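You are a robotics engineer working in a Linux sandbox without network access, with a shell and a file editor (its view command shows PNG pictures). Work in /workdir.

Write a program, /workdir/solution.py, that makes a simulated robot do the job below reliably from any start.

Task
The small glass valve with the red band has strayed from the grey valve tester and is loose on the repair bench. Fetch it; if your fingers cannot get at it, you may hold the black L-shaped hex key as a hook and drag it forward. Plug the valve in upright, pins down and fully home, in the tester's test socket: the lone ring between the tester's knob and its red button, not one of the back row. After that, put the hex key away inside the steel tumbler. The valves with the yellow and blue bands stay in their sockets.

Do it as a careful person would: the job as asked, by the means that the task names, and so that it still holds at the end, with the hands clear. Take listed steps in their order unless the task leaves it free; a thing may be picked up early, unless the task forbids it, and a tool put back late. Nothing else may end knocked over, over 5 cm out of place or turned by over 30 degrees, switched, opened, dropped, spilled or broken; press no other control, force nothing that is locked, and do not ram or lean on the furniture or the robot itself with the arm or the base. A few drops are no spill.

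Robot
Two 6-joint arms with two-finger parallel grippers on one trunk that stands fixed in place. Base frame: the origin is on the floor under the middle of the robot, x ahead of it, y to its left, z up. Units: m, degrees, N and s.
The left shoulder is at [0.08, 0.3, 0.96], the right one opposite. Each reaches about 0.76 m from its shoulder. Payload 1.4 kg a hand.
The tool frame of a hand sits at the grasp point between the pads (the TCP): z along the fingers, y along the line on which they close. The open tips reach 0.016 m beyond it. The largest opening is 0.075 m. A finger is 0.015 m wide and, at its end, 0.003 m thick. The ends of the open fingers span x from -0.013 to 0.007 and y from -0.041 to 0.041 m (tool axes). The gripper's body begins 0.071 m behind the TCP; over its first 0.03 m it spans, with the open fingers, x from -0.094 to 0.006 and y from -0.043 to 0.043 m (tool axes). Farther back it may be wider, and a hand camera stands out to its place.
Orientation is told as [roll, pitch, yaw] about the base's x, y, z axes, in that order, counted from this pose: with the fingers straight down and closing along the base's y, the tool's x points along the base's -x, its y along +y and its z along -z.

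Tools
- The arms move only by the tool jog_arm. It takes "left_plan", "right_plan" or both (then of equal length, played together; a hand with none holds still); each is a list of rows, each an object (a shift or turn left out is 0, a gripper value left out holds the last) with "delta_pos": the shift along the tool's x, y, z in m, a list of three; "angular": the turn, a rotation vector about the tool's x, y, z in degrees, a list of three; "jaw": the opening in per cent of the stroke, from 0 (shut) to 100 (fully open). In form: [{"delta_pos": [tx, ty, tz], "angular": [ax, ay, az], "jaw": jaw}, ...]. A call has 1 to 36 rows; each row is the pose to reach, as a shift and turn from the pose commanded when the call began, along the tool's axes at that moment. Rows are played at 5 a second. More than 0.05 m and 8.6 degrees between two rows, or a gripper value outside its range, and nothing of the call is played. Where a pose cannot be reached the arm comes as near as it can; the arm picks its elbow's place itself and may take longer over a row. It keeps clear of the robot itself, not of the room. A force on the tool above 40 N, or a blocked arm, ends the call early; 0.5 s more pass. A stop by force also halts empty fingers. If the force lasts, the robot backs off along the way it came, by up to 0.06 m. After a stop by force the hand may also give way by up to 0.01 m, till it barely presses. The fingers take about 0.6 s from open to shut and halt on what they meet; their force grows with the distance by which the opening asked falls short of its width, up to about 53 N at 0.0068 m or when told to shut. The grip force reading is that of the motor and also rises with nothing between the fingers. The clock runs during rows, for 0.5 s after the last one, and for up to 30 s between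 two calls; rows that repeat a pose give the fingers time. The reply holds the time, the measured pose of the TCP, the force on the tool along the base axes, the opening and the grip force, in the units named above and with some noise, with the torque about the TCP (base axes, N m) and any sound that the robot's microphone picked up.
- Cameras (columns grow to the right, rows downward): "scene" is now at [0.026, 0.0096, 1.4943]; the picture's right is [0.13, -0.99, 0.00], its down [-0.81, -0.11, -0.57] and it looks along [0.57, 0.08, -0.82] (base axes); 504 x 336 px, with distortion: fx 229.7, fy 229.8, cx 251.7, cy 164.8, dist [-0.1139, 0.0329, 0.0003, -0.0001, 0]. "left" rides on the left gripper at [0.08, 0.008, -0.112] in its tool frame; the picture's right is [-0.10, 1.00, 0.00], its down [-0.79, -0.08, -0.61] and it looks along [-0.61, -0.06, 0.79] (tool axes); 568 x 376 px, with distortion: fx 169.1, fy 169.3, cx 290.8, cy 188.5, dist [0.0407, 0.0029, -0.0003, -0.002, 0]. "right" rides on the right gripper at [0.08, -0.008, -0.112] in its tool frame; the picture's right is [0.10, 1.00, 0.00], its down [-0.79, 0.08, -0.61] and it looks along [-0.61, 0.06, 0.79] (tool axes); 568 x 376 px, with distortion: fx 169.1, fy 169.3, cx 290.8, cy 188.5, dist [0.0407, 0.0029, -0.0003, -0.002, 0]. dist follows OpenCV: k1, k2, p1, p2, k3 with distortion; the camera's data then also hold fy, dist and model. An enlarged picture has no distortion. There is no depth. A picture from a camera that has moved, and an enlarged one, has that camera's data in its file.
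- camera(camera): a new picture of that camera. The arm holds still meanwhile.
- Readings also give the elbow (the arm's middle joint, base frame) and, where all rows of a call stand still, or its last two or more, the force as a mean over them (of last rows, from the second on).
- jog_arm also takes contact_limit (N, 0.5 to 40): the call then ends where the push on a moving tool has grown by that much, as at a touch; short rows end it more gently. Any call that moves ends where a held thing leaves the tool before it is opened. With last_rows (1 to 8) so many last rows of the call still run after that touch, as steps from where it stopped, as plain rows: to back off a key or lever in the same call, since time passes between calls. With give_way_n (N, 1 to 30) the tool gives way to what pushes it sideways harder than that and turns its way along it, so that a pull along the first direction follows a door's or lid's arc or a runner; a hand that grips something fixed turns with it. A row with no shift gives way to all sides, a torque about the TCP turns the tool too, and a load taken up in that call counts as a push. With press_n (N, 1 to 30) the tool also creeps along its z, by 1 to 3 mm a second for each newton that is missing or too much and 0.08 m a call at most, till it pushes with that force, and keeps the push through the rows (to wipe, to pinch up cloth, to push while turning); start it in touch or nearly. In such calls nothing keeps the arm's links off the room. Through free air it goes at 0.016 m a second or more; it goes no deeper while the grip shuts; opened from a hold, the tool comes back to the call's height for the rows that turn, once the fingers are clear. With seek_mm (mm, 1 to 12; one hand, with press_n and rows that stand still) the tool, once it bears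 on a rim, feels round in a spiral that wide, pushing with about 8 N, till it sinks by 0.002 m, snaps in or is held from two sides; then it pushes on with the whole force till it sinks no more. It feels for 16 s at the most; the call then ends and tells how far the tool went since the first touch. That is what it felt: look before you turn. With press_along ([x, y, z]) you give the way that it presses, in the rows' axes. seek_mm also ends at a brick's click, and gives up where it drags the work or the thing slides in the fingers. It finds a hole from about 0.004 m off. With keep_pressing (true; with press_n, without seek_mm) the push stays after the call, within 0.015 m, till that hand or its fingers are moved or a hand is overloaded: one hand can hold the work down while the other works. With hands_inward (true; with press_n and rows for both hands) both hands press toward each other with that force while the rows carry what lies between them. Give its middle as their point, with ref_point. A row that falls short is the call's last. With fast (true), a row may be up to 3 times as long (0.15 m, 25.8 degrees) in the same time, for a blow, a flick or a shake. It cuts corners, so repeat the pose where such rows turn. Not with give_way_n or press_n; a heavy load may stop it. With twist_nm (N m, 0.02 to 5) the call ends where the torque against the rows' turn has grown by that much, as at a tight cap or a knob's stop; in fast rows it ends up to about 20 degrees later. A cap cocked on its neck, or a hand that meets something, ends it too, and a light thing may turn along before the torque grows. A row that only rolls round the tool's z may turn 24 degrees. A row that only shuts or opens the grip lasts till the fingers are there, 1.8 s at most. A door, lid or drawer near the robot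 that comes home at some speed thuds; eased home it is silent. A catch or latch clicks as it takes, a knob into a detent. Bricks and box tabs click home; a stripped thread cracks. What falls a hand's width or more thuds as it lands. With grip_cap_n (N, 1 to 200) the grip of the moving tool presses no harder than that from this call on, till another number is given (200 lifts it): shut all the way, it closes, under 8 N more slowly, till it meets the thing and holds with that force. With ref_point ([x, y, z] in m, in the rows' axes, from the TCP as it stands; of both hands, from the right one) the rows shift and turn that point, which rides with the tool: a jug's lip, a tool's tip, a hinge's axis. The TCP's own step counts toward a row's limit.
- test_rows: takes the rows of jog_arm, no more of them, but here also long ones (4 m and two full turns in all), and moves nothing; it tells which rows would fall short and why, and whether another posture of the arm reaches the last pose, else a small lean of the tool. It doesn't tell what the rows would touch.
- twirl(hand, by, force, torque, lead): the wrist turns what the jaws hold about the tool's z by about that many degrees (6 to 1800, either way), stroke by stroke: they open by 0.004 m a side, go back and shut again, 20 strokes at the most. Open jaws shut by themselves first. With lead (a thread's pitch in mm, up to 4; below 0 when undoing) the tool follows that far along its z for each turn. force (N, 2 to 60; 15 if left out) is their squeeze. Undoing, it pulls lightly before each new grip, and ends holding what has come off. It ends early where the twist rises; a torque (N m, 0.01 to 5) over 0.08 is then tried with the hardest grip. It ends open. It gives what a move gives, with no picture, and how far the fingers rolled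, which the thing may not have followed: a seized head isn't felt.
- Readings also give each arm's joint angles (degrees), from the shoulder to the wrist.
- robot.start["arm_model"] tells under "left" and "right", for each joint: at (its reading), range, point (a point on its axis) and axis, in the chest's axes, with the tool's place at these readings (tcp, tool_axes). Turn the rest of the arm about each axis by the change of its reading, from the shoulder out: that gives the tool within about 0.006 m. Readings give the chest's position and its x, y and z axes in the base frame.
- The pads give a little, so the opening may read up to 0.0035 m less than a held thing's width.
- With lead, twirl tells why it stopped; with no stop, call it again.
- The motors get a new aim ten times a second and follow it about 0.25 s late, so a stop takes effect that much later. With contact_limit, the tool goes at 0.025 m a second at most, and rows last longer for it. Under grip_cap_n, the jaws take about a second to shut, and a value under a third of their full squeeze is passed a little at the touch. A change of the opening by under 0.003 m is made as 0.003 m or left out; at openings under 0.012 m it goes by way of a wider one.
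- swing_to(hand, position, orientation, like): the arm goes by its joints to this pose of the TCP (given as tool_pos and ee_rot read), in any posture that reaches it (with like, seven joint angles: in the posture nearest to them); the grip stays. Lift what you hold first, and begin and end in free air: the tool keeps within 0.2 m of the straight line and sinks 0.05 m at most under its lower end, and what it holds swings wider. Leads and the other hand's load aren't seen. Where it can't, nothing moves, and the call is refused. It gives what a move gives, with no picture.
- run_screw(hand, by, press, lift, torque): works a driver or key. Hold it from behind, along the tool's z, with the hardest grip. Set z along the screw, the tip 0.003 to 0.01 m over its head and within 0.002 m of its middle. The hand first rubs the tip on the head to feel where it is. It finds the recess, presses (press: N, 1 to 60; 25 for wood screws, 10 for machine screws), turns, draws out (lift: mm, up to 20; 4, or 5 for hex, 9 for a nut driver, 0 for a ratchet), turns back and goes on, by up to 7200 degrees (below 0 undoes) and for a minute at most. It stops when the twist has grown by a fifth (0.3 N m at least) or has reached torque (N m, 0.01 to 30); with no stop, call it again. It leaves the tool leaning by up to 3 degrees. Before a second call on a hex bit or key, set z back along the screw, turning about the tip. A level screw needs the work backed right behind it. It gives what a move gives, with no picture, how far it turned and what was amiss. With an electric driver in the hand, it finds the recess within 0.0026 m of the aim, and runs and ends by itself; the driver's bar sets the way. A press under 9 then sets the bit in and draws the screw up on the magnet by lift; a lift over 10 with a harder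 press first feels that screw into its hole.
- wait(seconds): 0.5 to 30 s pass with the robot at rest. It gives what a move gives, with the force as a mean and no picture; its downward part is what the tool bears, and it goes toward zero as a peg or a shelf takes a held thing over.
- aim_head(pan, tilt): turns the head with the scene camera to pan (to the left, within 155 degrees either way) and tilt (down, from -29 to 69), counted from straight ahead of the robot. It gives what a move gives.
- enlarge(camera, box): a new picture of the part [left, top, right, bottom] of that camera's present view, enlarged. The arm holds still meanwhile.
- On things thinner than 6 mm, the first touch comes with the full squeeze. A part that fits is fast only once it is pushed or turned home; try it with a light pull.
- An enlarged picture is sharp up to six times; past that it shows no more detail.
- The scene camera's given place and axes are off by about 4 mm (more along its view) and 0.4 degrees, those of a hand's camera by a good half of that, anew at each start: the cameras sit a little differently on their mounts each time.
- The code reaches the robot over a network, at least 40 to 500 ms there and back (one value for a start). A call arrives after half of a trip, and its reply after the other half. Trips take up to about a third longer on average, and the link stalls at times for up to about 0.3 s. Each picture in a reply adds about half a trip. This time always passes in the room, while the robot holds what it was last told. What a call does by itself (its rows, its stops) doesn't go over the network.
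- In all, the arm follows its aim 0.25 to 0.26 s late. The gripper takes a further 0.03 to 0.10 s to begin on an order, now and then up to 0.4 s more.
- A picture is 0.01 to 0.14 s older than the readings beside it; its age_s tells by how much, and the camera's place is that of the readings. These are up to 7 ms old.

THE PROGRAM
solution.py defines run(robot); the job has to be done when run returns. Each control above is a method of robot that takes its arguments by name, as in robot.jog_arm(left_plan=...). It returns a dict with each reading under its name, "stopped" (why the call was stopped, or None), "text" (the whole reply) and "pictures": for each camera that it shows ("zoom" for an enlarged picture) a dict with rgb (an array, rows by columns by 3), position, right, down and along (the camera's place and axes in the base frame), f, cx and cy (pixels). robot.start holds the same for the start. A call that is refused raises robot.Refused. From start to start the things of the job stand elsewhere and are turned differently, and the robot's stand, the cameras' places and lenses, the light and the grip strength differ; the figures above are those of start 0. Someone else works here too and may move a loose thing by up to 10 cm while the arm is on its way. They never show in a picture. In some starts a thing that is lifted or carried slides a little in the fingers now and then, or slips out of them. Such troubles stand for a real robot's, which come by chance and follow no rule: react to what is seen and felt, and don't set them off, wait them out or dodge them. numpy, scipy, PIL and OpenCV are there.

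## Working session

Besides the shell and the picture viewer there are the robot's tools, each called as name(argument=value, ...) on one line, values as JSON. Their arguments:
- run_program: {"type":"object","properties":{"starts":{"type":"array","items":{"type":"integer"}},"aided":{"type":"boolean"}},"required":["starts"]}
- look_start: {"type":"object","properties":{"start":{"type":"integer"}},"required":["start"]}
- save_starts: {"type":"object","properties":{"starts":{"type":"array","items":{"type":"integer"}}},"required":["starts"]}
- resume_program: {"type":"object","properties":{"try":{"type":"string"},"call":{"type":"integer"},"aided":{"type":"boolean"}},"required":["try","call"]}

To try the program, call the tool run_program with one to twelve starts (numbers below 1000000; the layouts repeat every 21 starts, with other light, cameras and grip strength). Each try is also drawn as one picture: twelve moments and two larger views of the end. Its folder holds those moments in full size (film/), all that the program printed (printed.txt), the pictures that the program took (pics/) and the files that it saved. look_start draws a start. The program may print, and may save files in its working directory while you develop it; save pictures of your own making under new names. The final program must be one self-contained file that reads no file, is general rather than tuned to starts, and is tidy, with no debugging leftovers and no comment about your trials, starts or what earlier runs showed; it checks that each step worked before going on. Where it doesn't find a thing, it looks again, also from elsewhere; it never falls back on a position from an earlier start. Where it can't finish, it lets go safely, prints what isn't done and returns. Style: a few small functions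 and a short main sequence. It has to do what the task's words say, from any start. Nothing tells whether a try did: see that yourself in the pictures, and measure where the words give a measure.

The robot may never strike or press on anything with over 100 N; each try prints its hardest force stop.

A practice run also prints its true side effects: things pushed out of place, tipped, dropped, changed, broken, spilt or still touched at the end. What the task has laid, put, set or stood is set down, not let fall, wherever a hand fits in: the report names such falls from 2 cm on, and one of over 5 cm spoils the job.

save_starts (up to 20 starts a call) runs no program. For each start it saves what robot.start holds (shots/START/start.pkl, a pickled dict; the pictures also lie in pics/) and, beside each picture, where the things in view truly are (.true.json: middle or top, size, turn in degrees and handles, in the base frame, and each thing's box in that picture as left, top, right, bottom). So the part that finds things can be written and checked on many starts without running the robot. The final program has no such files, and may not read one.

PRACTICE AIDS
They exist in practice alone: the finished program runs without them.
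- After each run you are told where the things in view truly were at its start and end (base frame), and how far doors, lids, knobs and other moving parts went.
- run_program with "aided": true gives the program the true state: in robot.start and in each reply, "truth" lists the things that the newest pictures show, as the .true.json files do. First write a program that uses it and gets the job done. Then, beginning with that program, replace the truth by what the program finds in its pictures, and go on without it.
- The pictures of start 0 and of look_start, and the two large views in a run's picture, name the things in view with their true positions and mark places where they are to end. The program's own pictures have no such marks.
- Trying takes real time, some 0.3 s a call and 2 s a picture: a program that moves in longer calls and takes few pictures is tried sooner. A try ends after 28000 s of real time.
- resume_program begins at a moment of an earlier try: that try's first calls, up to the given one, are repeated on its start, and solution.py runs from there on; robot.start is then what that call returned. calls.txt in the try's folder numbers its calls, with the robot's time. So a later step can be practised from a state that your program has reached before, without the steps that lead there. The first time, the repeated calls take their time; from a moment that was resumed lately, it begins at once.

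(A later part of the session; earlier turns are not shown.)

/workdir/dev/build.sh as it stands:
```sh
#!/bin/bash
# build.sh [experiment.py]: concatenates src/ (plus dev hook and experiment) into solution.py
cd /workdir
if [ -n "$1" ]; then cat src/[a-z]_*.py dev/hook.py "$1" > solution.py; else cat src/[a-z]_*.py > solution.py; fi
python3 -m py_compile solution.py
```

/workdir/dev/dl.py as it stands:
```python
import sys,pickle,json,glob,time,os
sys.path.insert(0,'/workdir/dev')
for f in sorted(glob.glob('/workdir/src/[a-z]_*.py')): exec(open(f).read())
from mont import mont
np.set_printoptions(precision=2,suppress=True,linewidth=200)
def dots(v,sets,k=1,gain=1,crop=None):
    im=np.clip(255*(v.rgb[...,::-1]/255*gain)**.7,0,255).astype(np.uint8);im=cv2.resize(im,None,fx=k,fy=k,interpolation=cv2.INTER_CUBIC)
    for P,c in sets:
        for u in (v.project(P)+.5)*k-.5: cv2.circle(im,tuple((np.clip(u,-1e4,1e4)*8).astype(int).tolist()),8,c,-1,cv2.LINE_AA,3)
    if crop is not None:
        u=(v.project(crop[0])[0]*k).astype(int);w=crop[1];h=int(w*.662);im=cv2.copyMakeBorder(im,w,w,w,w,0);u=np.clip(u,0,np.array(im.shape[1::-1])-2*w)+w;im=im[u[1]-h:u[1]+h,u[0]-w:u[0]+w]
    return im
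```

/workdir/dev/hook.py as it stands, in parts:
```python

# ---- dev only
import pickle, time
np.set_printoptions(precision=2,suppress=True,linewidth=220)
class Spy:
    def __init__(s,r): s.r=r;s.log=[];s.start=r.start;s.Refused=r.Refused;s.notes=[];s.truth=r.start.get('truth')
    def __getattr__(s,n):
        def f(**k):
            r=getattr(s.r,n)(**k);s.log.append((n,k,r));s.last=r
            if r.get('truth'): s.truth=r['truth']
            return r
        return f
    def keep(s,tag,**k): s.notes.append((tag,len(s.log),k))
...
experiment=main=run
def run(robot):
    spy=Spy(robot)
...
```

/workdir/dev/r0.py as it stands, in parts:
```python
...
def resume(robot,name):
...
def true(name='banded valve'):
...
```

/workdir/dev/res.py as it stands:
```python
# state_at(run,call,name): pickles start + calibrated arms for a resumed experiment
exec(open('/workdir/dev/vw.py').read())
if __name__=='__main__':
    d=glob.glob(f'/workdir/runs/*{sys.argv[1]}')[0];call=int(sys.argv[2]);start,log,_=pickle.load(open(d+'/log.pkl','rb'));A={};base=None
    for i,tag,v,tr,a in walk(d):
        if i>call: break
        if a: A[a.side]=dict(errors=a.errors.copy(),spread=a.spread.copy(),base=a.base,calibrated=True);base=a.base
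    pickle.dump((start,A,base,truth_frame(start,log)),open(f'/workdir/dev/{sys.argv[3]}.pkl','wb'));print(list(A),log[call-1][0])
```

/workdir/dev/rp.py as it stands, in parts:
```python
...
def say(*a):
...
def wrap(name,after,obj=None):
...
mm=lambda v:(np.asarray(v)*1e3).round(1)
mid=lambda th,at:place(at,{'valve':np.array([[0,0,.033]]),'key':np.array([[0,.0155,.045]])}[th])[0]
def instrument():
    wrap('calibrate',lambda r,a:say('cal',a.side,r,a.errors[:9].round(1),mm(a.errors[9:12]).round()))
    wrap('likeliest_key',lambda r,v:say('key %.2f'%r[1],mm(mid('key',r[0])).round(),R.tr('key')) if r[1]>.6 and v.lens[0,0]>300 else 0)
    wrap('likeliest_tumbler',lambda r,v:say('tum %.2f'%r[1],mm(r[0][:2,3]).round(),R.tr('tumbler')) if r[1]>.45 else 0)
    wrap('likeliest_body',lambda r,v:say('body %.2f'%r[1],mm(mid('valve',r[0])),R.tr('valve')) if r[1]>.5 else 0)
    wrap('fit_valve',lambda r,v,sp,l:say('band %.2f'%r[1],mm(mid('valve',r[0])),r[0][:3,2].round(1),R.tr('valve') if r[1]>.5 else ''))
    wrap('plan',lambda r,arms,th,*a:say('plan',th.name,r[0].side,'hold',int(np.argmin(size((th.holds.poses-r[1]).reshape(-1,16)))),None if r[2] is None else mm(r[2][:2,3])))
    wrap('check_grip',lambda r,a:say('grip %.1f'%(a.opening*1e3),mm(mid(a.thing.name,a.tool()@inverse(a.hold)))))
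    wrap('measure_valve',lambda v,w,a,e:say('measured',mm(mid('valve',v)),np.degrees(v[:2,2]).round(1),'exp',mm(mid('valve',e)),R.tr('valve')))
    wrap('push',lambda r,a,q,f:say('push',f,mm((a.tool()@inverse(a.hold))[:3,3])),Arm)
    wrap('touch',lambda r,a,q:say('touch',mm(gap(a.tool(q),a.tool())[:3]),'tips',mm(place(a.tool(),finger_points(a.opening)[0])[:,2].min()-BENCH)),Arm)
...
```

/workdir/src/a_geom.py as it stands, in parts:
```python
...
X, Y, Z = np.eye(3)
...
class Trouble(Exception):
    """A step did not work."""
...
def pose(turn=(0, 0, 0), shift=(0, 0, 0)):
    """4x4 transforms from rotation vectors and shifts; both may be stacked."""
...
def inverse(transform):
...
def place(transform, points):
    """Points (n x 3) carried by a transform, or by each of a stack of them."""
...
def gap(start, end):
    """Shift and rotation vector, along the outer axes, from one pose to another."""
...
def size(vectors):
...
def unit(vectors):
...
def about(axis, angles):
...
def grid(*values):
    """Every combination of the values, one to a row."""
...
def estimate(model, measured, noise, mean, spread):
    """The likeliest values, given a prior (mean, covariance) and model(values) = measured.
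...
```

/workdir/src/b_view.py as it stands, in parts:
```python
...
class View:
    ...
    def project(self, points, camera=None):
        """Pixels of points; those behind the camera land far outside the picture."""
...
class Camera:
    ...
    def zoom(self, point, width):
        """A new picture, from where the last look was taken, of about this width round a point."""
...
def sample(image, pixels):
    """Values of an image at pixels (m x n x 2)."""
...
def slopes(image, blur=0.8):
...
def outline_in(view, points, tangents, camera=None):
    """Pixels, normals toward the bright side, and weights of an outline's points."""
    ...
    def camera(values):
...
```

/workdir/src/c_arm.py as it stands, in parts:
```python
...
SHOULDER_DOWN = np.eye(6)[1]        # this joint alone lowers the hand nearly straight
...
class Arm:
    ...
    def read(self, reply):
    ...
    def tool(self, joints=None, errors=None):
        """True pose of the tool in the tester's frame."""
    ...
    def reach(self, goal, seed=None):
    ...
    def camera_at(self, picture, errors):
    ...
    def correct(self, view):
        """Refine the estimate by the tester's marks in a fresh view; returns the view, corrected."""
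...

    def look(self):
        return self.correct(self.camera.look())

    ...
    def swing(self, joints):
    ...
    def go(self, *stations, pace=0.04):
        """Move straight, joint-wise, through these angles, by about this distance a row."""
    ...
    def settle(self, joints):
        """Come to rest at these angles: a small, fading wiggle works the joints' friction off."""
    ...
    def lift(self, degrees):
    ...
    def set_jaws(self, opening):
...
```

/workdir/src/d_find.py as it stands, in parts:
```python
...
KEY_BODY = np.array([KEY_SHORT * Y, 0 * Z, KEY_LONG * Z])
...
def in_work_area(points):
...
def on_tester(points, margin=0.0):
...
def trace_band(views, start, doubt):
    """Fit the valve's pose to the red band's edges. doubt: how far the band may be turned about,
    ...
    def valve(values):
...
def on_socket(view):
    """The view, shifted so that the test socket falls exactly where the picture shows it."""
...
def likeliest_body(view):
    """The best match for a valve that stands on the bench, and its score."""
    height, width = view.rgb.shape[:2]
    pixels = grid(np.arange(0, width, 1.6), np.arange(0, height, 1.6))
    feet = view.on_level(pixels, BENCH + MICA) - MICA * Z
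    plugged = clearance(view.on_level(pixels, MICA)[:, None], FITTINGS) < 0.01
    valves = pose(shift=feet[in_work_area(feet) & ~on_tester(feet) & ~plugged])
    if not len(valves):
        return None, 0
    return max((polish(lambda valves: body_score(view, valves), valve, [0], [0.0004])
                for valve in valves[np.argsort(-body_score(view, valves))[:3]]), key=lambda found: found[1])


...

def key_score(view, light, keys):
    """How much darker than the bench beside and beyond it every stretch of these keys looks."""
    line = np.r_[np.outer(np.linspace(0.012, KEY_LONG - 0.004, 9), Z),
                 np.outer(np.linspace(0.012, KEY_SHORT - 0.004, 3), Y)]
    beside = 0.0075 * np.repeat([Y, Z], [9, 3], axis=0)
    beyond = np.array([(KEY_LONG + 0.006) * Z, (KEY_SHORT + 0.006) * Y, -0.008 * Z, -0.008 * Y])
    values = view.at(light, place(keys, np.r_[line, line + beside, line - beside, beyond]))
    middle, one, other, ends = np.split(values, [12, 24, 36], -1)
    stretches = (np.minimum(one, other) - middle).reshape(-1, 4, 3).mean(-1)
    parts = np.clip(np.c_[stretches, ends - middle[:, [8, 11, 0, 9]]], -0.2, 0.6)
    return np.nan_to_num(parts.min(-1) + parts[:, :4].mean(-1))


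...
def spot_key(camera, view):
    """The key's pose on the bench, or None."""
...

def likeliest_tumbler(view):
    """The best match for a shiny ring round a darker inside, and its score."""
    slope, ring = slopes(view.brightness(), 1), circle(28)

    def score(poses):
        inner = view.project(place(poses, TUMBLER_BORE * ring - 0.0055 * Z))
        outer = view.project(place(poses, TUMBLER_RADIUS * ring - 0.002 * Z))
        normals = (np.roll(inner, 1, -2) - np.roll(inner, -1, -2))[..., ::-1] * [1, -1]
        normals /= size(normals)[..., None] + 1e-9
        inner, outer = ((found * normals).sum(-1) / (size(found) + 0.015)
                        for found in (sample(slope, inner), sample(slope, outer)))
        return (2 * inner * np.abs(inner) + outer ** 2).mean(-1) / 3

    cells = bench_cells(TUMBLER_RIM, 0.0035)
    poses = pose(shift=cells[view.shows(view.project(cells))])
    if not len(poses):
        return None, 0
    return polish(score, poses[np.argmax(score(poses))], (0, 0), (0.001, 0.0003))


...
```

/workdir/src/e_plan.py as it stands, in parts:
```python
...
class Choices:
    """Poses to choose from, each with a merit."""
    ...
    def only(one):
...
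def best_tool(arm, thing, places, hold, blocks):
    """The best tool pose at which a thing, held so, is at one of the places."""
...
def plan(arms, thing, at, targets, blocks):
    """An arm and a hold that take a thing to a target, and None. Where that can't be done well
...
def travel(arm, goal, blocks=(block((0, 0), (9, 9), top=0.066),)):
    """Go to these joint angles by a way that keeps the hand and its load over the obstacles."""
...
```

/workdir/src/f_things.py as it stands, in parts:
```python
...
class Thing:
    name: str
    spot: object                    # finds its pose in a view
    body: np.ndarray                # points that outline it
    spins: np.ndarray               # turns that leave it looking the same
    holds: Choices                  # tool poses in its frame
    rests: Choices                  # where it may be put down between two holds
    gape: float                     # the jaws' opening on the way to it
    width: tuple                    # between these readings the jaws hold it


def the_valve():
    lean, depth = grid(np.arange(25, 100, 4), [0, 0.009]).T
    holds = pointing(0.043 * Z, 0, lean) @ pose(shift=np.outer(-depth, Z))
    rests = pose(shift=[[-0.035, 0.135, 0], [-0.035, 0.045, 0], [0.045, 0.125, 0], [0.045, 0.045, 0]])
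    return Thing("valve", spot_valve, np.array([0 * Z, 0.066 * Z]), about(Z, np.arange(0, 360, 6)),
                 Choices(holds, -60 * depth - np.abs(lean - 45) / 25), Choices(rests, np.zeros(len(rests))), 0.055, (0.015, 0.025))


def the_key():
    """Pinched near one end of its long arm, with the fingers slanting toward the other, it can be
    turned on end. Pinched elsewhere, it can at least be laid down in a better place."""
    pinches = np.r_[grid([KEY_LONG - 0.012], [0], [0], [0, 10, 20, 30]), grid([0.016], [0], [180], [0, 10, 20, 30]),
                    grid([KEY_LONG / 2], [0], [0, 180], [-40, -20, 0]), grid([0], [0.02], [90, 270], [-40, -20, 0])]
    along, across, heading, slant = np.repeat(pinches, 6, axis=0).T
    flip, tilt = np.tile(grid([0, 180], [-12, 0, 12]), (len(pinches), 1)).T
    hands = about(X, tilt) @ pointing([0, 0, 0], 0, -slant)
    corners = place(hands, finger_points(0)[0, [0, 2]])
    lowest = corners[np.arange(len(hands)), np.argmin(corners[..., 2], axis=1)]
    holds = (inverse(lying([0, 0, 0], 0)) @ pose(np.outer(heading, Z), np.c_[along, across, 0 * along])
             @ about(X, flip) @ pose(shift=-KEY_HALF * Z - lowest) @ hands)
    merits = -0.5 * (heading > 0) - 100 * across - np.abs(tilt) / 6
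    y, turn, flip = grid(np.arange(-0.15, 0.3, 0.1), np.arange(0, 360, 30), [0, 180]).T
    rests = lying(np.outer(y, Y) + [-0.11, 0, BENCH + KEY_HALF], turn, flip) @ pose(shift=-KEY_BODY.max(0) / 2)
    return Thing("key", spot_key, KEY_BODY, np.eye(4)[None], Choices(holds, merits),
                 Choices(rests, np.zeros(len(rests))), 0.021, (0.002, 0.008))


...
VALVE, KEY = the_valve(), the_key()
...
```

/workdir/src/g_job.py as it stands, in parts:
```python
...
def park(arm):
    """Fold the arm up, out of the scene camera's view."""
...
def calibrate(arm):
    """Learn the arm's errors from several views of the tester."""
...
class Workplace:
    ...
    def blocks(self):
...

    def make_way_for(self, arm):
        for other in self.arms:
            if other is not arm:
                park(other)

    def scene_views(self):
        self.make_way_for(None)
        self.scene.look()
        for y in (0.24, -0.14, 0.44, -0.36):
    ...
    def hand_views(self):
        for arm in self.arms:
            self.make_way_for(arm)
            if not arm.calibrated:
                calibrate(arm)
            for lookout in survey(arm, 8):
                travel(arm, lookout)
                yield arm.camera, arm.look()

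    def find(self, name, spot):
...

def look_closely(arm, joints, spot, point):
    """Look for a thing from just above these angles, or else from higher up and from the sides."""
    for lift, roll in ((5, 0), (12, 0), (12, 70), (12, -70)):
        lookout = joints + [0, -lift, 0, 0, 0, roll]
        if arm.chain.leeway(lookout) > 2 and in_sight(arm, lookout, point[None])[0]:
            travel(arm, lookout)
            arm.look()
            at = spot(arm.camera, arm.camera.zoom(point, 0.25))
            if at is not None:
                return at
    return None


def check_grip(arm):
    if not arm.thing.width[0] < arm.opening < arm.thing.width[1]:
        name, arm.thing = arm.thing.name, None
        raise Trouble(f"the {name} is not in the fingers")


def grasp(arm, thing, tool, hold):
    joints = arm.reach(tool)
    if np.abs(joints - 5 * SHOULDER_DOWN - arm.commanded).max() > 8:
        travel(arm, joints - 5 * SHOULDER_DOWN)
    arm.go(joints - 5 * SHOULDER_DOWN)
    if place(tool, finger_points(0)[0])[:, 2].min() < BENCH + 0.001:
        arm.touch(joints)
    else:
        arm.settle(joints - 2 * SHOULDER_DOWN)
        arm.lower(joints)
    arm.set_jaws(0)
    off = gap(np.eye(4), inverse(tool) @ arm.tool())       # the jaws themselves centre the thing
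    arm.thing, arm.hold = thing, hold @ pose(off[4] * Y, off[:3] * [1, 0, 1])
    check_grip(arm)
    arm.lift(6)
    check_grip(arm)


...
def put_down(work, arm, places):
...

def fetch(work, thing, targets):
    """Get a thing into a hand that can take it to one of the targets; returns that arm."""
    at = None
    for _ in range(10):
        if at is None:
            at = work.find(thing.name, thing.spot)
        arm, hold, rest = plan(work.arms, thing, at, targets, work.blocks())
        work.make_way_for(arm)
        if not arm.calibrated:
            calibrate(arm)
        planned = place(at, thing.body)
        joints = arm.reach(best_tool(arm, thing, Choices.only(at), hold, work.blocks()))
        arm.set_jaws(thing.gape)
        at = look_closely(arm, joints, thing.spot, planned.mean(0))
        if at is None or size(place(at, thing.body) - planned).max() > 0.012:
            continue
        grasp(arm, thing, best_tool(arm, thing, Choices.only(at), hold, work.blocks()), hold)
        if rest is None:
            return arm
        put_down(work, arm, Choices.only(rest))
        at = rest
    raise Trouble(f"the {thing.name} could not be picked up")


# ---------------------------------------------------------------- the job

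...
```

View /workdir/dev/v.png

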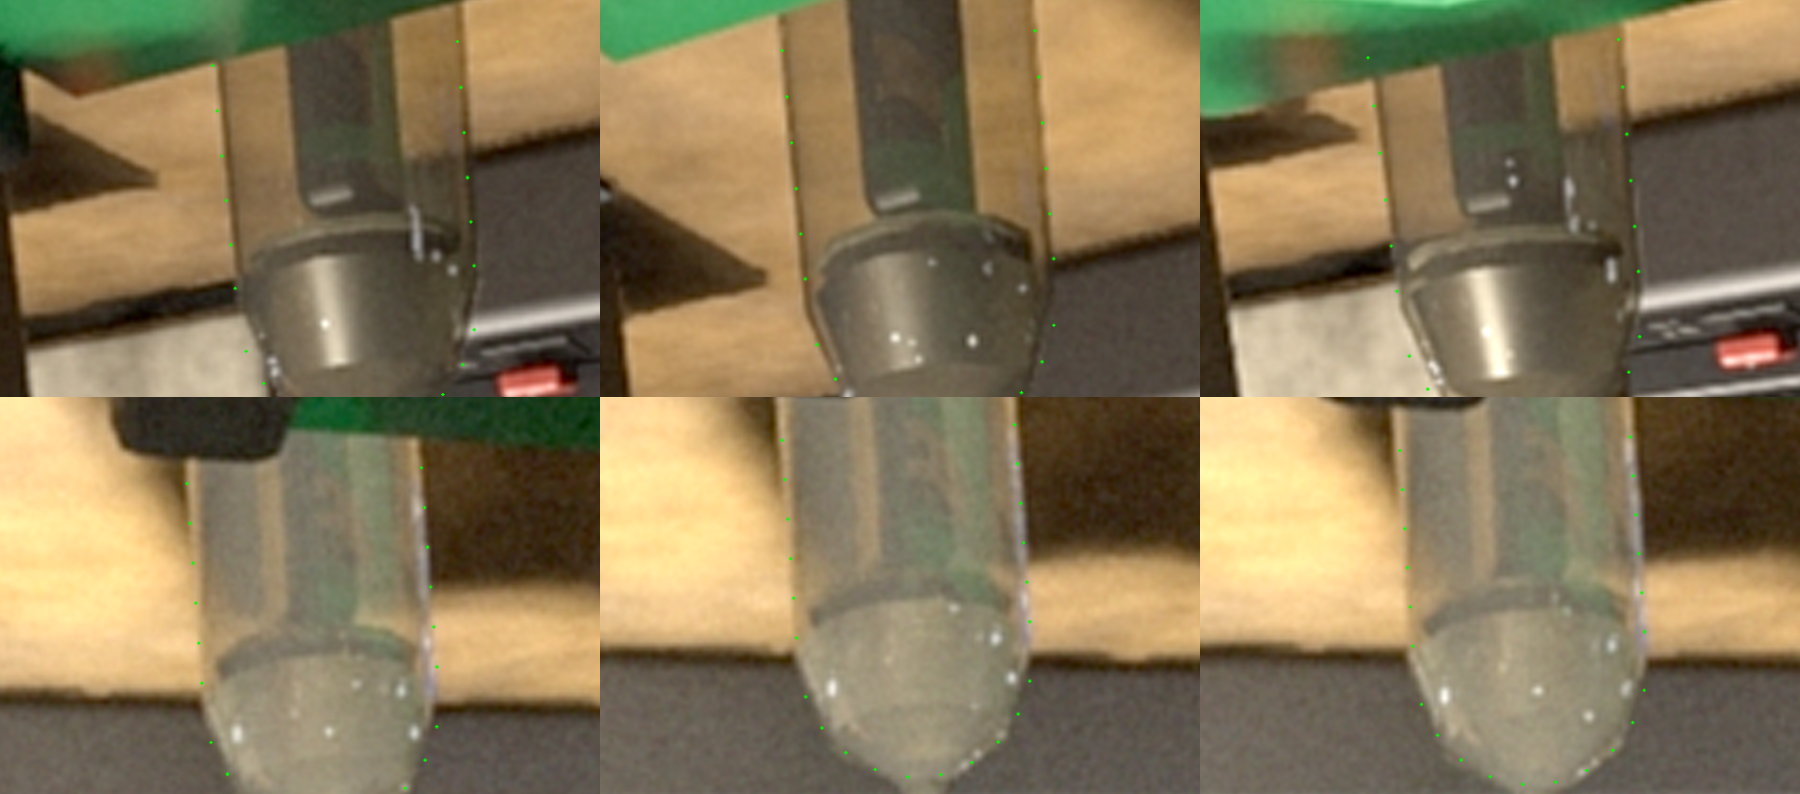

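```bash
cd /workdir; python3 - <<'E'
s=open('src/d_find.py').read()
s=s.replace('''    valves = pose(shift=feet[in_work_area(feet) & ~on_tester(feet) & ~plugged])''','''    steep = unit(view.eye - feet)[:, 2] > 0.52
    valves = pose(shift=feet[in_work_area(feet) & ~on_tester(feet) & ~plugged & steep])''')
s=s.replace('''def key_score(''','''def confirm_valve(arm, valve):
    """The valve's pose if the hand's camera shows the outline of its glass there, else None. What
    little it is off is put down to the arm."""
    top = place(valve, 0.057 * Z[None])
    view = arm.camera.zoom(top[0], 0.12)
    toward, scale = unit(view.eye - top[0]), view.scale(top[0])
    side = unit(np.cross(valve[:3, 2], toward))
    angles = np.r_[[-90] * 6, np.linspace(-75, 75, 12), [90] * 6]
    spokes = about(toward, angles)[:, :3, :3] @ np.cross(toward, side)
    depths = np.r_[np.linspace(0.02, 0.003, 6), [0] * 12, np.linspace(0.003, 0.02, 6)]
    points = top + 0.0102 * spokes - np.outer(depths, valve[:3, 2])
    pixels, normals, _ = outline_in(view, points, np.cross(spokes, toward))
    shifts = scale * grid(*[np.arange(-0.01, 0.01, 0.0003)] * 2)
    found = np.stack([sample(slopes(np.log(view.rgb[..., colour] + 10), 0.0004 * scale), pixels + shifts[:, None])
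                      for colour in (0, 2)])
    across, strength = ((found * normals).sum(-1) ** 2).sum(0), (found ** 2).sum((0, -1))
    fits = ((2 * across - strength) / (strength + (60 / scale) ** 2)).reshape(-1, 4, 6).mean(-1)
    scores = (fits.min(-1) + fits.mean(-1)) / 2
    if scores.max() < 0.54:
        return None
    arm.correct_by(view, top, view.project(top) + shifts[np.argmax(scores)], 0.0015 * scale)
    return valve


def key_score(''')
s=s.replace('''def likeliest_tumbler(''','''def confirm_key(arm, key):
    """The key's pose as the hand's camera shows it near where it should lie, or None."""
    return spot_key(arm.camera, arm.camera.zoom(place(key, KEY_BODY).mean(0), 0.3))


def likeliest_tumbler(''')
open('src/d_find.py','w').write(s)

s=open('src/c_arm.py').read()
s=s.replace('''    def look(self):
        return self.correct(''','''    def correct_by(self, view, point, pixel, noise):
        """Refine the estimate by where a fresh view shows a known point."""
        self.errors, self.spread, _ = estimate(
            lambda errors: view.project(point, self.camera_at(view.picture, errors)),
            pixel, [noise] * 2, self.errors, self.spread + 4 * np.diag(self.DRIFT ** 2))

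    def look(self):
        return self.correct(''')
open('src/c_arm.py','w').write(s)

s=open('src/f_things.py').read()
s=s.replace('''    spot: object                    # finds its pose in a view
''','''    spot: object                    # finds its pose in a view
    confirm: object                 # checks that pose from the hand, just before the grasp
''').replace('spot_valve, np','spot_valve, confirm_valve, np').replace('spot_key, KEY','spot_key, confirm_key, KEY')
open('src/f_things.py','w').write(s)

s=open('src/g_job.py').read()
a=s.index('def look_closely');b=s.index('def check_grip')
s=s[:a]+s[b:]
s=s.replace('''    if np.abs(joints - 5 * SHOULDER_DOWN - arm.commanded).max() > 8:
''','''    if size(gap(arm.tool(), tool)[:3]) > 0.08:
''')
a=s.index('def fetch');b=s.index('# ---------------------------------------------------------------- the job')
s=s[:a]+'''def fetch(work, thing, targets):
    """Get a thing into a hand that can take it to one of the targets; returns that arm."""
    at = work.find(thing.name, thing.spot)
    for _ in range(8):
        arm, hold, rest = plan(work.arms, thing, at, targets, work.blocks())
        work.get_ready(arm)
        arm.set_jaws(thing.gape)
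        travel(arm, arm.reach(best_tool(arm, thing, Choices.only(at), hold, work.blocks())) - 5 * SHOULDER_DOWN)
        arm.look()
        planned, at = at, thing.confirm(arm, at)
        if at is None:
            at = work.find(thing.name, thing.spot)
            work.get_ready(arm)
        if size(place(at, thing.body) - place(planned, thing.body)).max() < 0.012:
            grasp(arm, thing, best_tool(arm, thing, Choices.only(at), hold, work.blocks()), hold)
            if rest is None:
                return arm
            put_down(work, arm, Choices.only(rest))
            at = work.find(thing.name, thing.spot)
    raise Trouble(f"the {thing.name} could not be picked up")


'''+s[b:]
s=s.replace('''    def make_way_for(self, arm):
        for other in self.arms:
            if other is not arm:
                park(other)

    def scene_views(self):
        self.make_way_for(None)
''','''    def get_ready(self, arm):
        for other in self.arms:
            if other is not arm:
                park(other)
        if not arm.calibrated:
            calibrate(arm)

    def scene_views(self):
        for arm in self.arms:
            park(arm)
''').replace('''            self.make_way_for(arm)
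            if not arm.calibrated:
                calibrate(arm)
            for lookout''','''            self.get_ready(arm)
            for lookout''')
open('src/g_job.py','w').write(s)

s=open('dev/rp.py').read()
s=s.replace("    wrap('plan'","""    for T in(VALVE,KEY): wrap('confirm',lambda r,a,at,T=T:say('confirm',T.name,None if r is None else mm(mid(T.name,r))),T)
    wrap('plan'""")
open('dev/rp.py','w').write(s)
E
dev/build.sh dev/x0.py
```

```text
(no output)
```

run_program(starts=[11,4], aided=true)

```text
start 11: the program ran to its end; ended at 449 s after 211 calls; force stops 0; side effects: none; picture: runs/023_start11/film.png
truly, at the start (base frame, m): banded valve middle [0.7, 0.12, 0.853], turned 0.0 degrees; valve tester test socket middle [0.626, -0.14, 0.892], turned -90.0 degrees; hex key middle [0.502, 0.075, 0.822], turned 68.0 degrees; steel tumbler middle [0.527, -0.252, 0.864], turned 139.0 degrees; small parts drawer middle [0.636, 0.3, 0.716], slid to 0.0 (shut 0.0, open 0.3); pickup winder crank middle [0.548, -0.57, 0.895], turned to 0.0 degrees (shut 0.0, open 360.0); string drawer middle [0.636, -0.2, 0.716], slid to 0.0 (shut 0.0, open 0.3); turns counter reset button middle [0.608, -0.54, 0.944], slid to -0.0 (shut 0.0, open 0.003); iron cord middle [0.667, 0.472, 0.826]; heater voltage knob middle [0.626, -0.045, 0.899], turned to 0.0 degrees (shut 0.0, open 120.0); soldering iron middle [0.781, 0.33, 0.863], turned -90.0 degrees; soldering iron stand middle [0.756, 0.33, 0.846], turned -90.0 degrees; solder reel middle [0.766, 0.22, 0.834], turned 0.0 degrees; banded valve middle [0.741, -0.12, 0.918], turned -90.0 degrees; banded valve middle [0.741, -0.07, 0.918], turned -90.0 degrees
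truly, at the end (base frame, m): banded valve middle [0.627, -0.14, 0.918], turned -49.0 degrees; valve tester test socket middle [0.626, -0.14, 0.892], turned -90.0 degrees; hex key middle [0.521, -0.257, 0.867], turned 105.0 degrees; steel tumbler middle [0.521, -0.249, 0.864], turned 136.0 degrees; pickup winder crank middle [0.548, -0.57, 0.895], turned to 0.0 degrees (shut 0.0, open 360.0); iron cord middle [0.667, 0.472, 0.826]
truly, parts that move: small parts drawer slides from 0 (shut) to 300 (open) mm: 0 at the start, 0 to 0 on the way, 0 at the end; pickup winder crank turns from 0 (shut) to 360 (open) degrees: 0 at the start, 0 to 0 on the way, 0 at the end; string drawer slides from 0 (shut) to 300 (open) mm: 0 at the start, 0 to 0 on the way, 0 at the end; turns counter reset button slides from 0 (shut) to 3 (open) mm: -0 at the start, -0 to -0 on the way, -0 at the end; heater voltage knob turns from 0 (shut) to 120 (open) degrees: 0 at the start, 0 to 0 on the way, 0 at the end; extractor power switch turns from -7 (shut) to 7 (open) degrees: -7 at the start, -7 to -7 on the way, -7 at the end; supply voltage knob turns from 0 (shut) to 210 (open) degrees: 0 at the start, 0 to 0 on the way, 0 at the end; extractor fan turns from 0 (shut) to 360 (open) degrees: -0 at the start, -0 to -0 on the way, -0 at the end
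Trying again, as the right arm stopped: stopped in row 13 (right hand): the arm was blocked; the commanded pose is now the measured one.
Trying again, as the right arm stopped: stopped in row 13 (right hand): the arm was blocked; the commanded pose is now the measured one.

start 4: the program ran to its end; ended at 215 s after 112 calls; force stops 0; side effects: none; picture: runs/023_start4/film.png
truly, at the start (base frame, m): banded valve middle [0.269, 0.792, 0.853], turned 45.0 degrees; hex key middle [0.141, 0.653, 0.822], turned 123.0 degrees; steel tumbler middle [0.553, 0.294, 0.864], turned 57.0 degrees; shorts test button middle [0.499, 0.45, 0.894], slid to -0.0 (shut 0.0, open 0.003); emission test button middle [0.46, 0.489, 0.894], slid to -0.0 (shut 0.0, open 0.003); pickup winder crank middle [0.649, 0.196, 0.895], turned to 0.0 degrees (shut 0.0, open 360.0); string drawer middle [0.45, 0.521, 0.716], slid to 0.0 (shut 0.0, open 0.3); emission meter needle middle [0.531, 0.563, 0.894], turned to -0.0 degrees (shut 0.0, open 80.0); banded valve middle [0.432, 0.687, 0.918], turned -45.0 degrees
truly, at the end (base frame, m): banded valve middle [0.4, 0.555, 0.918], turned 11.0 degrees; hex key middle [0.552, 0.304, 0.868], turned 0.0 degrees; steel tumbler middle [0.552, 0.294, 0.864], turned 59.0 degrees
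truly, parts that move: shorts test button slides from 0 (shut) to 3 (open) mm: -0 at the start, -0 to -0 on the way, -0 at the end; emission test button slides from 0 (shut) to 3 (open) mm: -0 at the start, -0 to -0 on the way, -0 at the end; pickup winder crank turns from 0 (shut) to 360 (open) degrees: 0 at the start, 0 to 0 on the way, 0 at the end; string drawer slides from 0 (shut) to 300 (open) mm: 0 at the start, 0 to 0 on the way, 0 at the end; emission meter needle turns from 0 (shut) to 80 (open) degrees: -0 at the start, -0 to -0 on the way, -0 at the end; crimping lever turns from -50 (shut) to 3 (open) degrees: -50 at the start, -50 to -50 on the way, -50 at the end; dummy load switch turns from -7 (shut) to 7 (open) degrees: -7 at the start, -7 to -7 on the way, -7 at the end; heater voltage knob turns from 0 (shut) to 120 (open) degrees: 0 at the start, 0 to 0 on the way, 0 at the end
```

```bash
cd /workdir; cp solution.py dev/sol023.py; python3 dev/rp.py '023_*' 2>&1 | grep -v -E "^[0-9]+ (key|tum|body) " | cut -c1-140
```

```text
== 023_start11 211 calls
13 plan valve left hold 17 [-35.  45.]
25 cal left None [-0.1  0.4  0.   3.5 -0.3  3.   0.4 -0.2  0.1] [16.  6.  7.]
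29 confirm valve [ 74.3 260.  -37. ]
35 grip 18.7 [ 74.2 259.5 -37. ]
36   moved valve [ 80 258   8] yaw2 tilt4
36 grip 18.7 [ 80.5 258.6  10. ]
37   moved valve [-35  46  77] yaw-22 tilt4
38   moved valve [-34  45  44] yaw-22 tilt1
39   moved valve [-32  43  33] yaw-22 tilt1
39 touch [ 2.1 -1.9  1.7] tips 105.3
45 band 0.66 [-31.5  42.8  33. ] [0. 0. 1.] [-31  43  33] yaw-22 tilt0
45 plan valve right hold 10 None
59 cal right None [-0.2  0.5 -0.1  3.7 -0.5 -0.1  0.3 -0.6  0.4] [18. -5. -3.]
63 confirm valve None
67 band 0.69 [-31.6  42.9  33. ] [0. 0. 1.] [-31  43  33] yaw-22 tilt0
74 grip 19.3 [-31.5  42.8  33. ]
75   moved valve [-30  42  75] yaw-23 tilt4
75 grip 19.3 [-31.2  42.7  76.7]
76   moved valve [ 0  3 58] yaw-40 tilt0
77   moved valve [ 1  3 53] yaw-40 tilt1
78   moved valve [ 0 -1 46] yaw-41 tilt1
78 grip 19.3 [-0.8 -0.4 46.5]
82 measured [-0.4 -1.  46. ] [-1.7 -0.7] exp [-0.8 -0.4 46.5] [ 0 -1 46] yaw-41 tilt1
83   moved valve [ 2 -1 52] yaw-41 tilt0
84   moved valve [ 0 -1 44] yaw-41 tilt2
85   moved valve [ 0 -2 28] yaw-42 tilt3
85 touch [-1.2 -0.8 -7.3] tips 86.3
86 push 12 [-1.6 -2.  -6.4]
87 push 18 [-2.1 -0.9 -6.1]
88 push 24 [-2.1 -2.5 -6.7]
89 ! stopped in row 13 (right hand): the arm was blocke None
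Trying again, as the right arm stopped: stopped in row 13 (right hand): the arm was blocked; the commanded pose is now the measured one.
92   moved valve [-30  43  51] yaw-39 tilt2
93   moved valve [-35  43  43] yaw-38 tilt1
94   moved valve [-33  44  33] yaw-38 tilt0
94 touch [ 1.2  0.5 -1. ] tips 90.7
101 band 0.66 [-32.8  43.7  33. ] [0. 0. 1.] [-33  44  33] yaw-38 tilt0
101 plan valve right hold 10 None
105 confirm valve [-32.8  43.7  33. ]
111 grip 18.4 [-33.   43.9  33. ]
112   moved valve [-33  43  74] yaw-32 tilt4
112 grip 18.4 [-32.8  43.4  75.2]
113   moved valve [-1  4 61] yaw-49 tilt0
114   moved valve [-1  4 53] yaw-49 tilt0
115   moved valve [-1  0 41] yaw-50 tilt1
115 grip 18.4 [-0.2  0.3 42.2]
119 measured [-0.9 -0.1 41.5] [-1.4 -0.6] exp [-0.2  0.3 42.2] [-1  0 41] yaw-50 tilt1
120   moved valve [ 0  0 49] yaw-50 tilt1
122   moved valve [ 0  1 28] yaw-50 tilt3
122 touch [-0.6  0.2 -7.9] tips 89.2
123 push 12 [-1.8  0.9 -6.4]
124 push 18 [-2.3  0.  -7.1]
125 push 24 [-1.6  1.1 -6.4]
126 ! stopped in row 13 (right hand): the arm was blocke None
Trying again, as the right arm stopped: stopped in row 13 (right hand): the arm was blocked; the commanded pose is now the measured one.
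129   moved valve [-32  43  51] yaw-38 tilt1
130   moved valve [-34  45  44] yaw-38 tilt1
131   moved valve [-33  46  33] yaw-37 tilt2
131 touch [ 1.8  0.9 -0.9] tips 94.3
138 band 0.69 [-34.2  45.8  33. ] [0. 0. 1.] [-34  46  33] yaw-37 tilt0
138 plan valve right hold 10 None
142 confirm valve [-34.2  45.8  33. ]
148 grip 18.4 [-34.2  45.8  33. ]
149   moved valve [-35  45  72] yaw-32 tilt4
149 grip 18.4 [-33.5  44.6  74. ]
150   moved valve [-3  1 59] yaw-49 tilt0
151   moved valve [-2  1 54] yaw-49 tilt0
152   moved valve [-1 -1 46] yaw-50 tilt1
152 grip 18.4 [-1.2 -0.1 46.3]
156 measured [-2.  -1.1 46.1] [-1.8 -0.7] exp [-1.2 -0.1 46.3] [-1 -1 46] yaw-50 tilt1
157   moved valve [ 0 -1 53] yaw-50 tilt2
158   moved valve [-1  1 43] yaw-49 tilt3
158 grip 18.4 [-1.  -1.  43.7]
162 measured [-1.2  0.5 43.1] [0.6 0.6] exp [-1.  -1.  43.7] [-1  1 43] yaw-49 tilt3
163   moved valve [-1  1 39] yaw-49 tilt2
164   moved valve [-1  0 45] yaw-49 tilt1
165   moved valve [ 1  0 36] yaw-49 tilt2
165 touch [ 1.1 -0.3 -0.8] tips 97.3
166 push 12 [ 0.8 -0.3 -2.3]
167   moved valve [ 1  0 28] yaw-49 tilt2
167 !  snap
167 push 18 [ 0.4 -0.1 -6.9]
168 push 24 [ 0.2  0.2 -6.6]
175 measured [ 0.4  0.4 28.3] [-1.4  0.1] exp [-0.  0. 28.] [ 1  0 28] yaw-49 tilt2
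179 plan key left hold 5 None
184 confirm key [-125.4  215.9  -67.5]
188 touch [ 1.1 -0.3  5.6] tips 2.6
189   moved key [-122  214  -62] yaw72 tilt20
189 grip 3.7 [-125.2  215.8  -67.5]
190   moved key [-117  210  -43] yaw72 tilt17
190 grip 3.7 [-120.1  211.3  -46.4]
191   moved key [-102 -106  133] yaw45 tilt88
192   moved key [-104 -110  123] yaw53 tilt88
192 grip 3.7 [-103.1 -113.5  133.1]
196   moved key [-105 -108  -13] yaw115 tilt78
196   moved tumbler [-104 -110  -26] yaw136 tilt0
197   moved key [-105 -108  -19] yaw116 tilt78
200   moved key [-105 -117  -23] yaw105 tilt66
== 023_start4 112 calls
16 plan valve left hold 10 None
28 cal left None [-1.   0.1 -1.2 -2.4 -2.7  4.4 -0.  -0.4  0.2] [-15.   2.  -4.]
32 confirm valve [ 74.4 259.9 -37. ]
37 grip 18.7 [ 74.3 260.3 -37. ]
38   moved valve [ 80 261   3] yaw43 tilt4
38 grip 18.7 [ 79.6 263.    4.1]
39   moved valve [ 3  0 66] yaw14 tilt1
40   moved valve [ 0  0 53] yaw14 tilt0
41   moved valve [-1 -1 47] yaw13 tilt0
41 grip 18.7 [-1.6  1.3 45.6]
45 measured [-0.7 -1.7 46.8] [ 0.3 -0.2] exp [-1.6  1.3 45.6] [-1 -1 47] yaw13 tilt0
46 grip 18.7 [-0.7  0.3 46. ]
50 measured [-0.6  0.9 46. ] [ 0.1 -0. ] exp [-0.7  0.3 46. ] [-1  1 46] yaw13 tilt0
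53   moved valve [-1  0 28] yaw13 tilt1
53 touch [-0.7  0.1 -7.4] tips 92.7
54 push 12 [-1.5  0.  -6.2]
55 push 18 [-1.4 -0.1 -6.2]
56 push 24 [-1.3  0.4 -6.3]
57 !  snap
57 push 30 [-0.9 -1.  -5.9]
64 measured [ 0.6 -0.2 27. ] [-1.5  0.1] exp [-0.  0. 28.] [-1 -1 28] yaw11 tilt1
73 plan key left hold 34 None
78 confirm key None
92 touch [1.7 0.6 4.1] tips 4.0
93   moved key [-119  252  -67] yaw124 tilt0
93 grip 4.7 [-119.4  250.9  -67.5]
94   moved key [-112  257  -51] yaw125 tilt4
94 grip 4.7 [-112.2  256.2  -50.1]
95   moved key [ -69 -288   97] yaw-70 tilt90
96   moved key [ -70 -289   91] yaw-61 tilt89
96 grip 4.7 [ -65.7 -291.    92.5]
100   moved key [ -73 -285   -9] yaw-7 tilt77
103   moved key [ -71 -286  -22] yaw0 tilt59
```

```bash
cd /workdir
python3 dev/res.py 023_start4 50 s4; python3 dev/res.py 023_start11 119 s11; cat > dev/y2.py <<'E'
exec(open('/workdir/dev/r0.py').read())
def experiment(robot):
    name='s4' if robot.start['left_gripper_width']<.03 else 's11'
    arms,scene=resume(robot,name);arm=arms['left' if name=='s4' else 'right'];arm.swing(arm.joints);arm.thing=VALVE
    class W: pass
    W.scene=scene
    arm.look();c,tilt,_=true();arm.hold=inverse(pose(shift=c-.033*Z))@arm.tool()
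    def meas():
        arm.look();scene.look();V=[arm.correct(arm.camera.zoom(.02*Z,.15)),scene.zoom(.02*Z,.15)]
        v,sh=trace_band([on_socket(v) for v in V],arm.tool()@inverse(arm.hold),[.3,.3,.01,.004,.002,.004]);return v,sh
    def at(x,y,z): return arm.reach(pose(shift=[x,y,z])@arm.hold,arm.joints)
    arm.settle(at(0,0,.015));v,sh=meas();arm.hold=inverse(v)@arm.tool();print('hold',mm(v[:3,3]),sh,mm(true()[0]),true()[1])
    for x,y,pace in((0,0,.006),(0,0,.002),(0,0,.006),(.0015,0,.006),(-.0015,0,.006),(0,.0015,.006),(0,-.0015,.006),(0,0,.002)):
        q=at(x,y,.002);arm.settle(q-1.5*SHOULDER_DOWN);h=mm((arm.tool()@inverse(arm.hold))[:3,3])
        arm.go(q+1.7*SHOULDER_DOWN,pace=pace);e=arm.tool()@inverse(arm.hold);F=robot.last[arm.side+'_ft_force'];v,sh=meas();c,t,_=true()
        print(mm([x,y]),pace,'hover',h,'est',mm(e[:3,3]),'meas',mm(v[:3,3]),sh,'true',mm(c-.033*Z),t,F,arm.sounds.strip())
        arm.lift(3.2)
E
dev/build.sh dev/y2.py
```

```text
['left'] enlarge
['left', 'right'] enlarge
```

resume_program(try="023_start4", call=50, aided=true)

```text
start 4: the program ran to its end; ended at 175 s after 64 calls; force stops 0; side effects: valve red is still touched; picture: runs/024_start4/film.png
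truly, at the start (base frame, m): banded valve middle [0.269, 0.792, 0.853], turned 45.0 degrees; hex key middle [0.141, 0.653, 0.822], turned 123.0 degrees; steel tumbler middle [0.553, 0.294, 0.864], turned 57.0 degrees; shorts test button middle [0.499, 0.45, 0.894], slid to -0.0 (shut 0.0, open 0.003); emission test button middle [0.46, 0.489, 0.894], slid to -0.0 (shut 0.0, open 0.003); pickup winder crank middle [0.649, 0.196, 0.895], turned to 0.0 degrees (shut 0.0, open 360.0); string drawer middle [0.45, 0.521, 0.716], slid to 0.0 (shut 0.0, open 0.3); emission meter needle middle [0.531, 0.563, 0.894], turned to -0.0 degrees (shut 0.0, open 80.0); banded valve middle [0.432, 0.687, 0.918], turned -45.0 degrees
truly, at the end (base frame, m): banded valve middle [0.399, 0.555, 0.922], turned 11.0 degrees; valve tester test socket middle [0.4, 0.556, 0.892], turned -45.0 degrees; steel tumbler middle [0.553, 0.294, 0.864], turned 57.0 degrees; emission test button middle [0.46, 0.489, 0.894], slid to -0.0 (shut 0.0, open 0.003); heater voltage knob middle [0.333, 0.623, 0.899], turned to 0.0 degrees (shut 0.0, open 120.0); banded valve middle [0.467, 0.651, 0.918], turned -45.0 degrees; banded valve middle [0.432, 0.687, 0.918], turned -45.0 degrees; emission meter needle middle [0.531, 0.563, 0.894], turned to -0.0 degrees (shut 0.0, open 80.0); shorts test button middle [0.499, 0.45, 0.894], slid to -0.0 (shut 0.0, open 0.003); valve tester power switch middle [0.542, 0.414, 0.896], turned to -7.0 degrees (shut -7.0, open 7.0); string drawer middle [0.45, 0.521, 0.716], slid to 0.0 (shut 0.0, open 0.3); supply voltage knob middle [0.556, 0.782, 0.944], turned to 0.0 degrees (shut 0.0, open 210.0); supply power switch middle [0.506, 0.838, 0.952], turned to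 -7.0 degrees (shut -7.0, open 7.0); dummy load switch middle [0.732, 0.612, 0.952], turned to -7.0 degrees (shut -7.0, open 7.0); extractor power switch middle [0.405, 0.893, 0.861], turned to -7.0 degrees (shut -7.0, open 7.0); bench power supply middle [0.704, 0.803, 0.924], turned -45.0 degrees
truly, parts that move: shorts test button slides from 0 (shut) to 3 (open) mm: -0 at the start, -0 to -0 on the way, -0 at the end; emission test button slides from 0 (shut) to 3 (open) mm: -0 at the start, -0 to -0 on the way, -0 at the end; pickup winder crank turns from 0 (shut) to 360 (open) degrees: 0 at the start, 0 to 0 on the way, 0 at the end; string drawer slides from 0 (shut) to 300 (open) mm: 0 at the start, 0 to 0 on the way, 0 at the end; emission meter needle turns from 0 (shut) to 80 (open) degrees: -0 at the start, -0 to -0 on the way, -0 at the end; crimping lever turns from -50 (shut) to 3 (open) degrees: -50 at the start, -50 to -50 on the way, -50 at the end; dummy load switch turns from -7 (shut) to 7 (open) degrees: -7 at the start, -7 to -7 on the way, -7 at the end; supply voltage knob turns from 0 (shut) to 210 (open) degrees: 0 at the start, 0 to 0 on the way, 0 at the end
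hold [-0.8  0.6 13.7] [0.75 0.75] [-1.4  0.  47. ] 1
[0. 0.] 0.006 hover [ 0.1  0.1 10.4] est [-2.   0.1 -5.3] meas [-2.6  0.7 -4.6] [0.75 0.69] true [-2.1  0.7 -5. ] 1 [-2.7, -0.8, 1.5] 
[0. 0.] 0.002 hover [-0.5 -0.8  9.8] est [-1.4 -0.4 -5.3] meas [-2.1 -0.6 -5. ] [0.75 0.69] true [-2.1 -0.7 -5. ] 1 [-1.1, -1.2, 1.1] 
[0. 0.] 0.006 hover [ 0.6  0.9 11. ] est [ 0.5 -0.3  1.5] meas [0.7 0.1 1.8] [0.75 0.72] true [0. 0. 2.] 1 [-2.5, -1.1, 4.0] 
[1.5 0. ] 0.006 hover [ 1.6 -0.  10.8] est [0.7 0.2 1.4] meas [ 1.1 -0.   1.3] [0.75 0.75] true [0. 0. 2.] 1 [-4.4, -3.9, 3.3] 
[-1.5  0. ] 0.006 hover [-1.   0.2 10.7] est [-2.  -0.1 -5. ] meas [-2.2  0.6 -4.8] [0.72 0.69] true [-2.1  0.7 -5. ] 0 [-2.5, -2.0, 1.7] 
[0.  1.5] 0.006 hover [-1.2  1.2 -0.7] est [-0.9  1.2 -2. ] meas [ 1.5 -0.1 -2.7] [0.75 0.69] true [-1.4  0.  -2. ] 2 [-2.4, -2.2, 2.4] 
[ 0.  -1.5] 0.006 hover [-1.1 -1.  -0.9] est [-1.2 -0.9 -1.8] meas [ 1.2  0.  -2. ] [0.75 0.69] true [-1.4  0.  -1. ] 2 [-5.8, -2.3, 1.3] 
[0. 0.] 0.002 hover [-1.1  1.2 -0.1] est [-1.1  0.7 -1. ] meas [ 1.2  0.  -2.2] [0.75 0.69] true [-1.4  0.  -1. ] 2 [-5.6, -4.1, 0.8]
```

resume_program(try="023_start11", call=119, aided=true)

```text
start 11: the program ran to its end; ended at 341 s after 65 calls; force stops 0; side effects: valve red is still touched; picture: runs/025_start11/film.png
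truly, at the start (base frame, m): banded valve middle [0.7, 0.12, 0.853], turned 0.0 degrees; valve tester test socket middle [0.626, -0.14, 0.892], turned -90.0 degrees; hex key middle [0.502, 0.075, 0.822], turned 68.0 degrees; steel tumbler middle [0.527, -0.252, 0.864], turned 139.0 degrees; small parts drawer middle [0.636, 0.3, 0.716], slid to 0.0 (shut 0.0, open 0.3); pickup winder crank middle [0.548, -0.57, 0.895], turned to 0.0 degrees (shut 0.0, open 360.0); string drawer middle [0.636, -0.2, 0.716], slid to 0.0 (shut 0.0, open 0.3); turns counter reset button middle [0.608, -0.54, 0.944], slid to -0.0 (shut 0.0, open 0.003); iron cord middle [0.667, 0.472, 0.826]; heater voltage knob middle [0.626, -0.045, 0.899], turned to 0.0 degrees (shut 0.0, open 120.0); soldering iron middle [0.781, 0.33, 0.863], turned -90.0 degrees; soldering iron stand middle [0.756, 0.33, 0.846], turned -90.0 degrees; solder reel middle [0.766, 0.22, 0.834], turned 0.0 degrees; banded valve middle [0.741, -0.12, 0.918], turned -90.0 degrees; banded valve middle [0.741, -0.07, 0.918], turned -90.0 degrees
truly, at the end (base frame, m): banded valve middle [0.626, -0.14, 0.919], turned -50.0 degrees; valve tester test socket middle [0.626, -0.14, 0.892], turned -90.0 degrees; hex key middle [0.502, 0.075, 0.822], turned 68.0 degrees; steel tumbler middle [0.527, -0.252, 0.864], turned 139.0 degrees; emission test button middle [0.621, -0.23, 0.894], slid to -0.0 (shut 0.0, open 0.003); heater voltage knob middle [0.626, -0.045, 0.899], turned to 0.0 degrees (shut 0.0, open 120.0); banded valve middle [0.741, -0.12, 0.918], turned -90.0 degrees; banded valve middle [0.741, -0.07, 0.918], turned -90.0 degrees; emission meter needle middle [0.724, -0.227, 0.894], turned to -0.0 degrees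 (shut 0.0, open 80.0); shorts test button middle [0.621, -0.285, 0.894], slid to -0.0 (shut 0.0, open 0.003); string drawer middle [0.636, -0.2, 0.716], slid to 0.0 (shut 0.0, open 0.3); cross screwdriver middle [0.856, -0.2, 0.835], turned -88.0 degrees; current limit knob middle [0.897, -0.16, 0.948], turned to 135.0 degrees (shut 0.0, open 270.0); supply voltage knob middle [0.897, -0.09, 0.944], turned to 0.0 degrees (shut 0.0, open 210.0); supply power switch middle [0.9, -0.015, 0.952], turned to -7.0 degrees (shut -7.0, open 7.0); dummy load switch middle [0.9, -0.335, 0.952], turned to -7.0 degrees (shut -7.0, open 7.0)
truly, parts that move: small parts drawer slides from 0 (shut) to 300 (open) mm: 0 at the start, 0 to 0 on the way, 0 at the end; pickup winder crank turns from 0 (shut) to 360 (open) degrees: 0 at the start, 0 to 0 on the way, 0 at the end; string drawer slides from 0 (shut) to 300 (open) mm: 0 at the start, 0 to 0 on the way, 0 at the end; turns counter reset button slides from 0 (shut) to 3 (open) mm: -0 at the start, -0 to -0 on the way, -0 at the end; heater voltage knob turns from 0 (shut) to 120 (open) degrees: 0 at the start, 0 to 0 on the way, 0 at the end; extractor power switch turns from -7 (shut) to 7 (open) degrees: -7 at the start, -7 to -7 on the way, -7 at the end; supply voltage knob turns from 0 (shut) to 210 (open) degrees: 0 at the start, 0 to 0 on the way, 0 at the end; extractor fan turns from 0 (shut) to 360 (open) degrees: -0 at the start, -0 to -0 on the way, -0 at the end
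hold [-1.5  1.1 13.6] [1.   0.88] [-1.  1. 46.] 2
[0. 0.] 0.006 hover [ 1.4 -0.  14. ] est [-1.8 -0.1 -5.7] meas [-1.3 -1.9 -5.2] [0.97 0.72] true [ 0. -2. -5.] 2 [-5.4, -2.0, 0.7] 
[0. 0.] 0.002 hover [ 0.6 -0.6 16.1] est [-0.1 -0.2  1.9] meas [0.7 0.1 2.9] [0.94 0.72] true [1. 0. 3.] 1 [-6.5, -2.2, 3.0] 
[0. 0.] 0.006 hover [ 0.9  0.1 14.2] est [-1.7 -0.4 -4. ] meas [ 1.   1.3 -6.8] [1.   0.62] true [-1.  1. -5.] 2 [-1.8, -0.7, 2.2] 
[1.5 0. ] 0.006 hover [ 1.2  0.5 14.9] est [0.3 0.3 2.3] meas [ 0.9 -0.1  2.9] [1.   0.78] true [1. 0. 3.] 2 [-7.7, -3.7, 1.4] 
[-1.5  0. ] 0.006 hover [-0.8  0.3 17. ] est [-0.2 -0.7 -4.3] meas [ 0.   0.9 -5.9] [1.   0.69] true [ 0.  0. -5.] 1 [-5.6, -1.8, 0.9] snap
[0.  1.5] 0.006 hover [ 0.  -0.2 -1.6] est [-0.2  0.6 -3.8] meas [ 0.3  1.  -6.2] [0.97 0.62] true [ 0.  0. -5.] 1 [-2.3, -1.1, 1.4] snap
[ 0.  -1.5] 0.006 hover [ 0.5 -2.  -2.9] est [ 0.2 -1.4 -5.2] meas [ 2.8 -0.2 -7.4] [0.97 0.66] true [ 0.  0. -4.] 1 [-1.5, -0.5, 2.3] snap
[0. 0.] 0.002 hover [ 0.  -0.6 -2.6] est [ 0.2 -0.1 -4.2] meas [ 2.4 -0.2 -7.1] [0.97 0.62] true [ 0.  0. -4.] 1 [-1.5, -0.9, 1.7] snap
```

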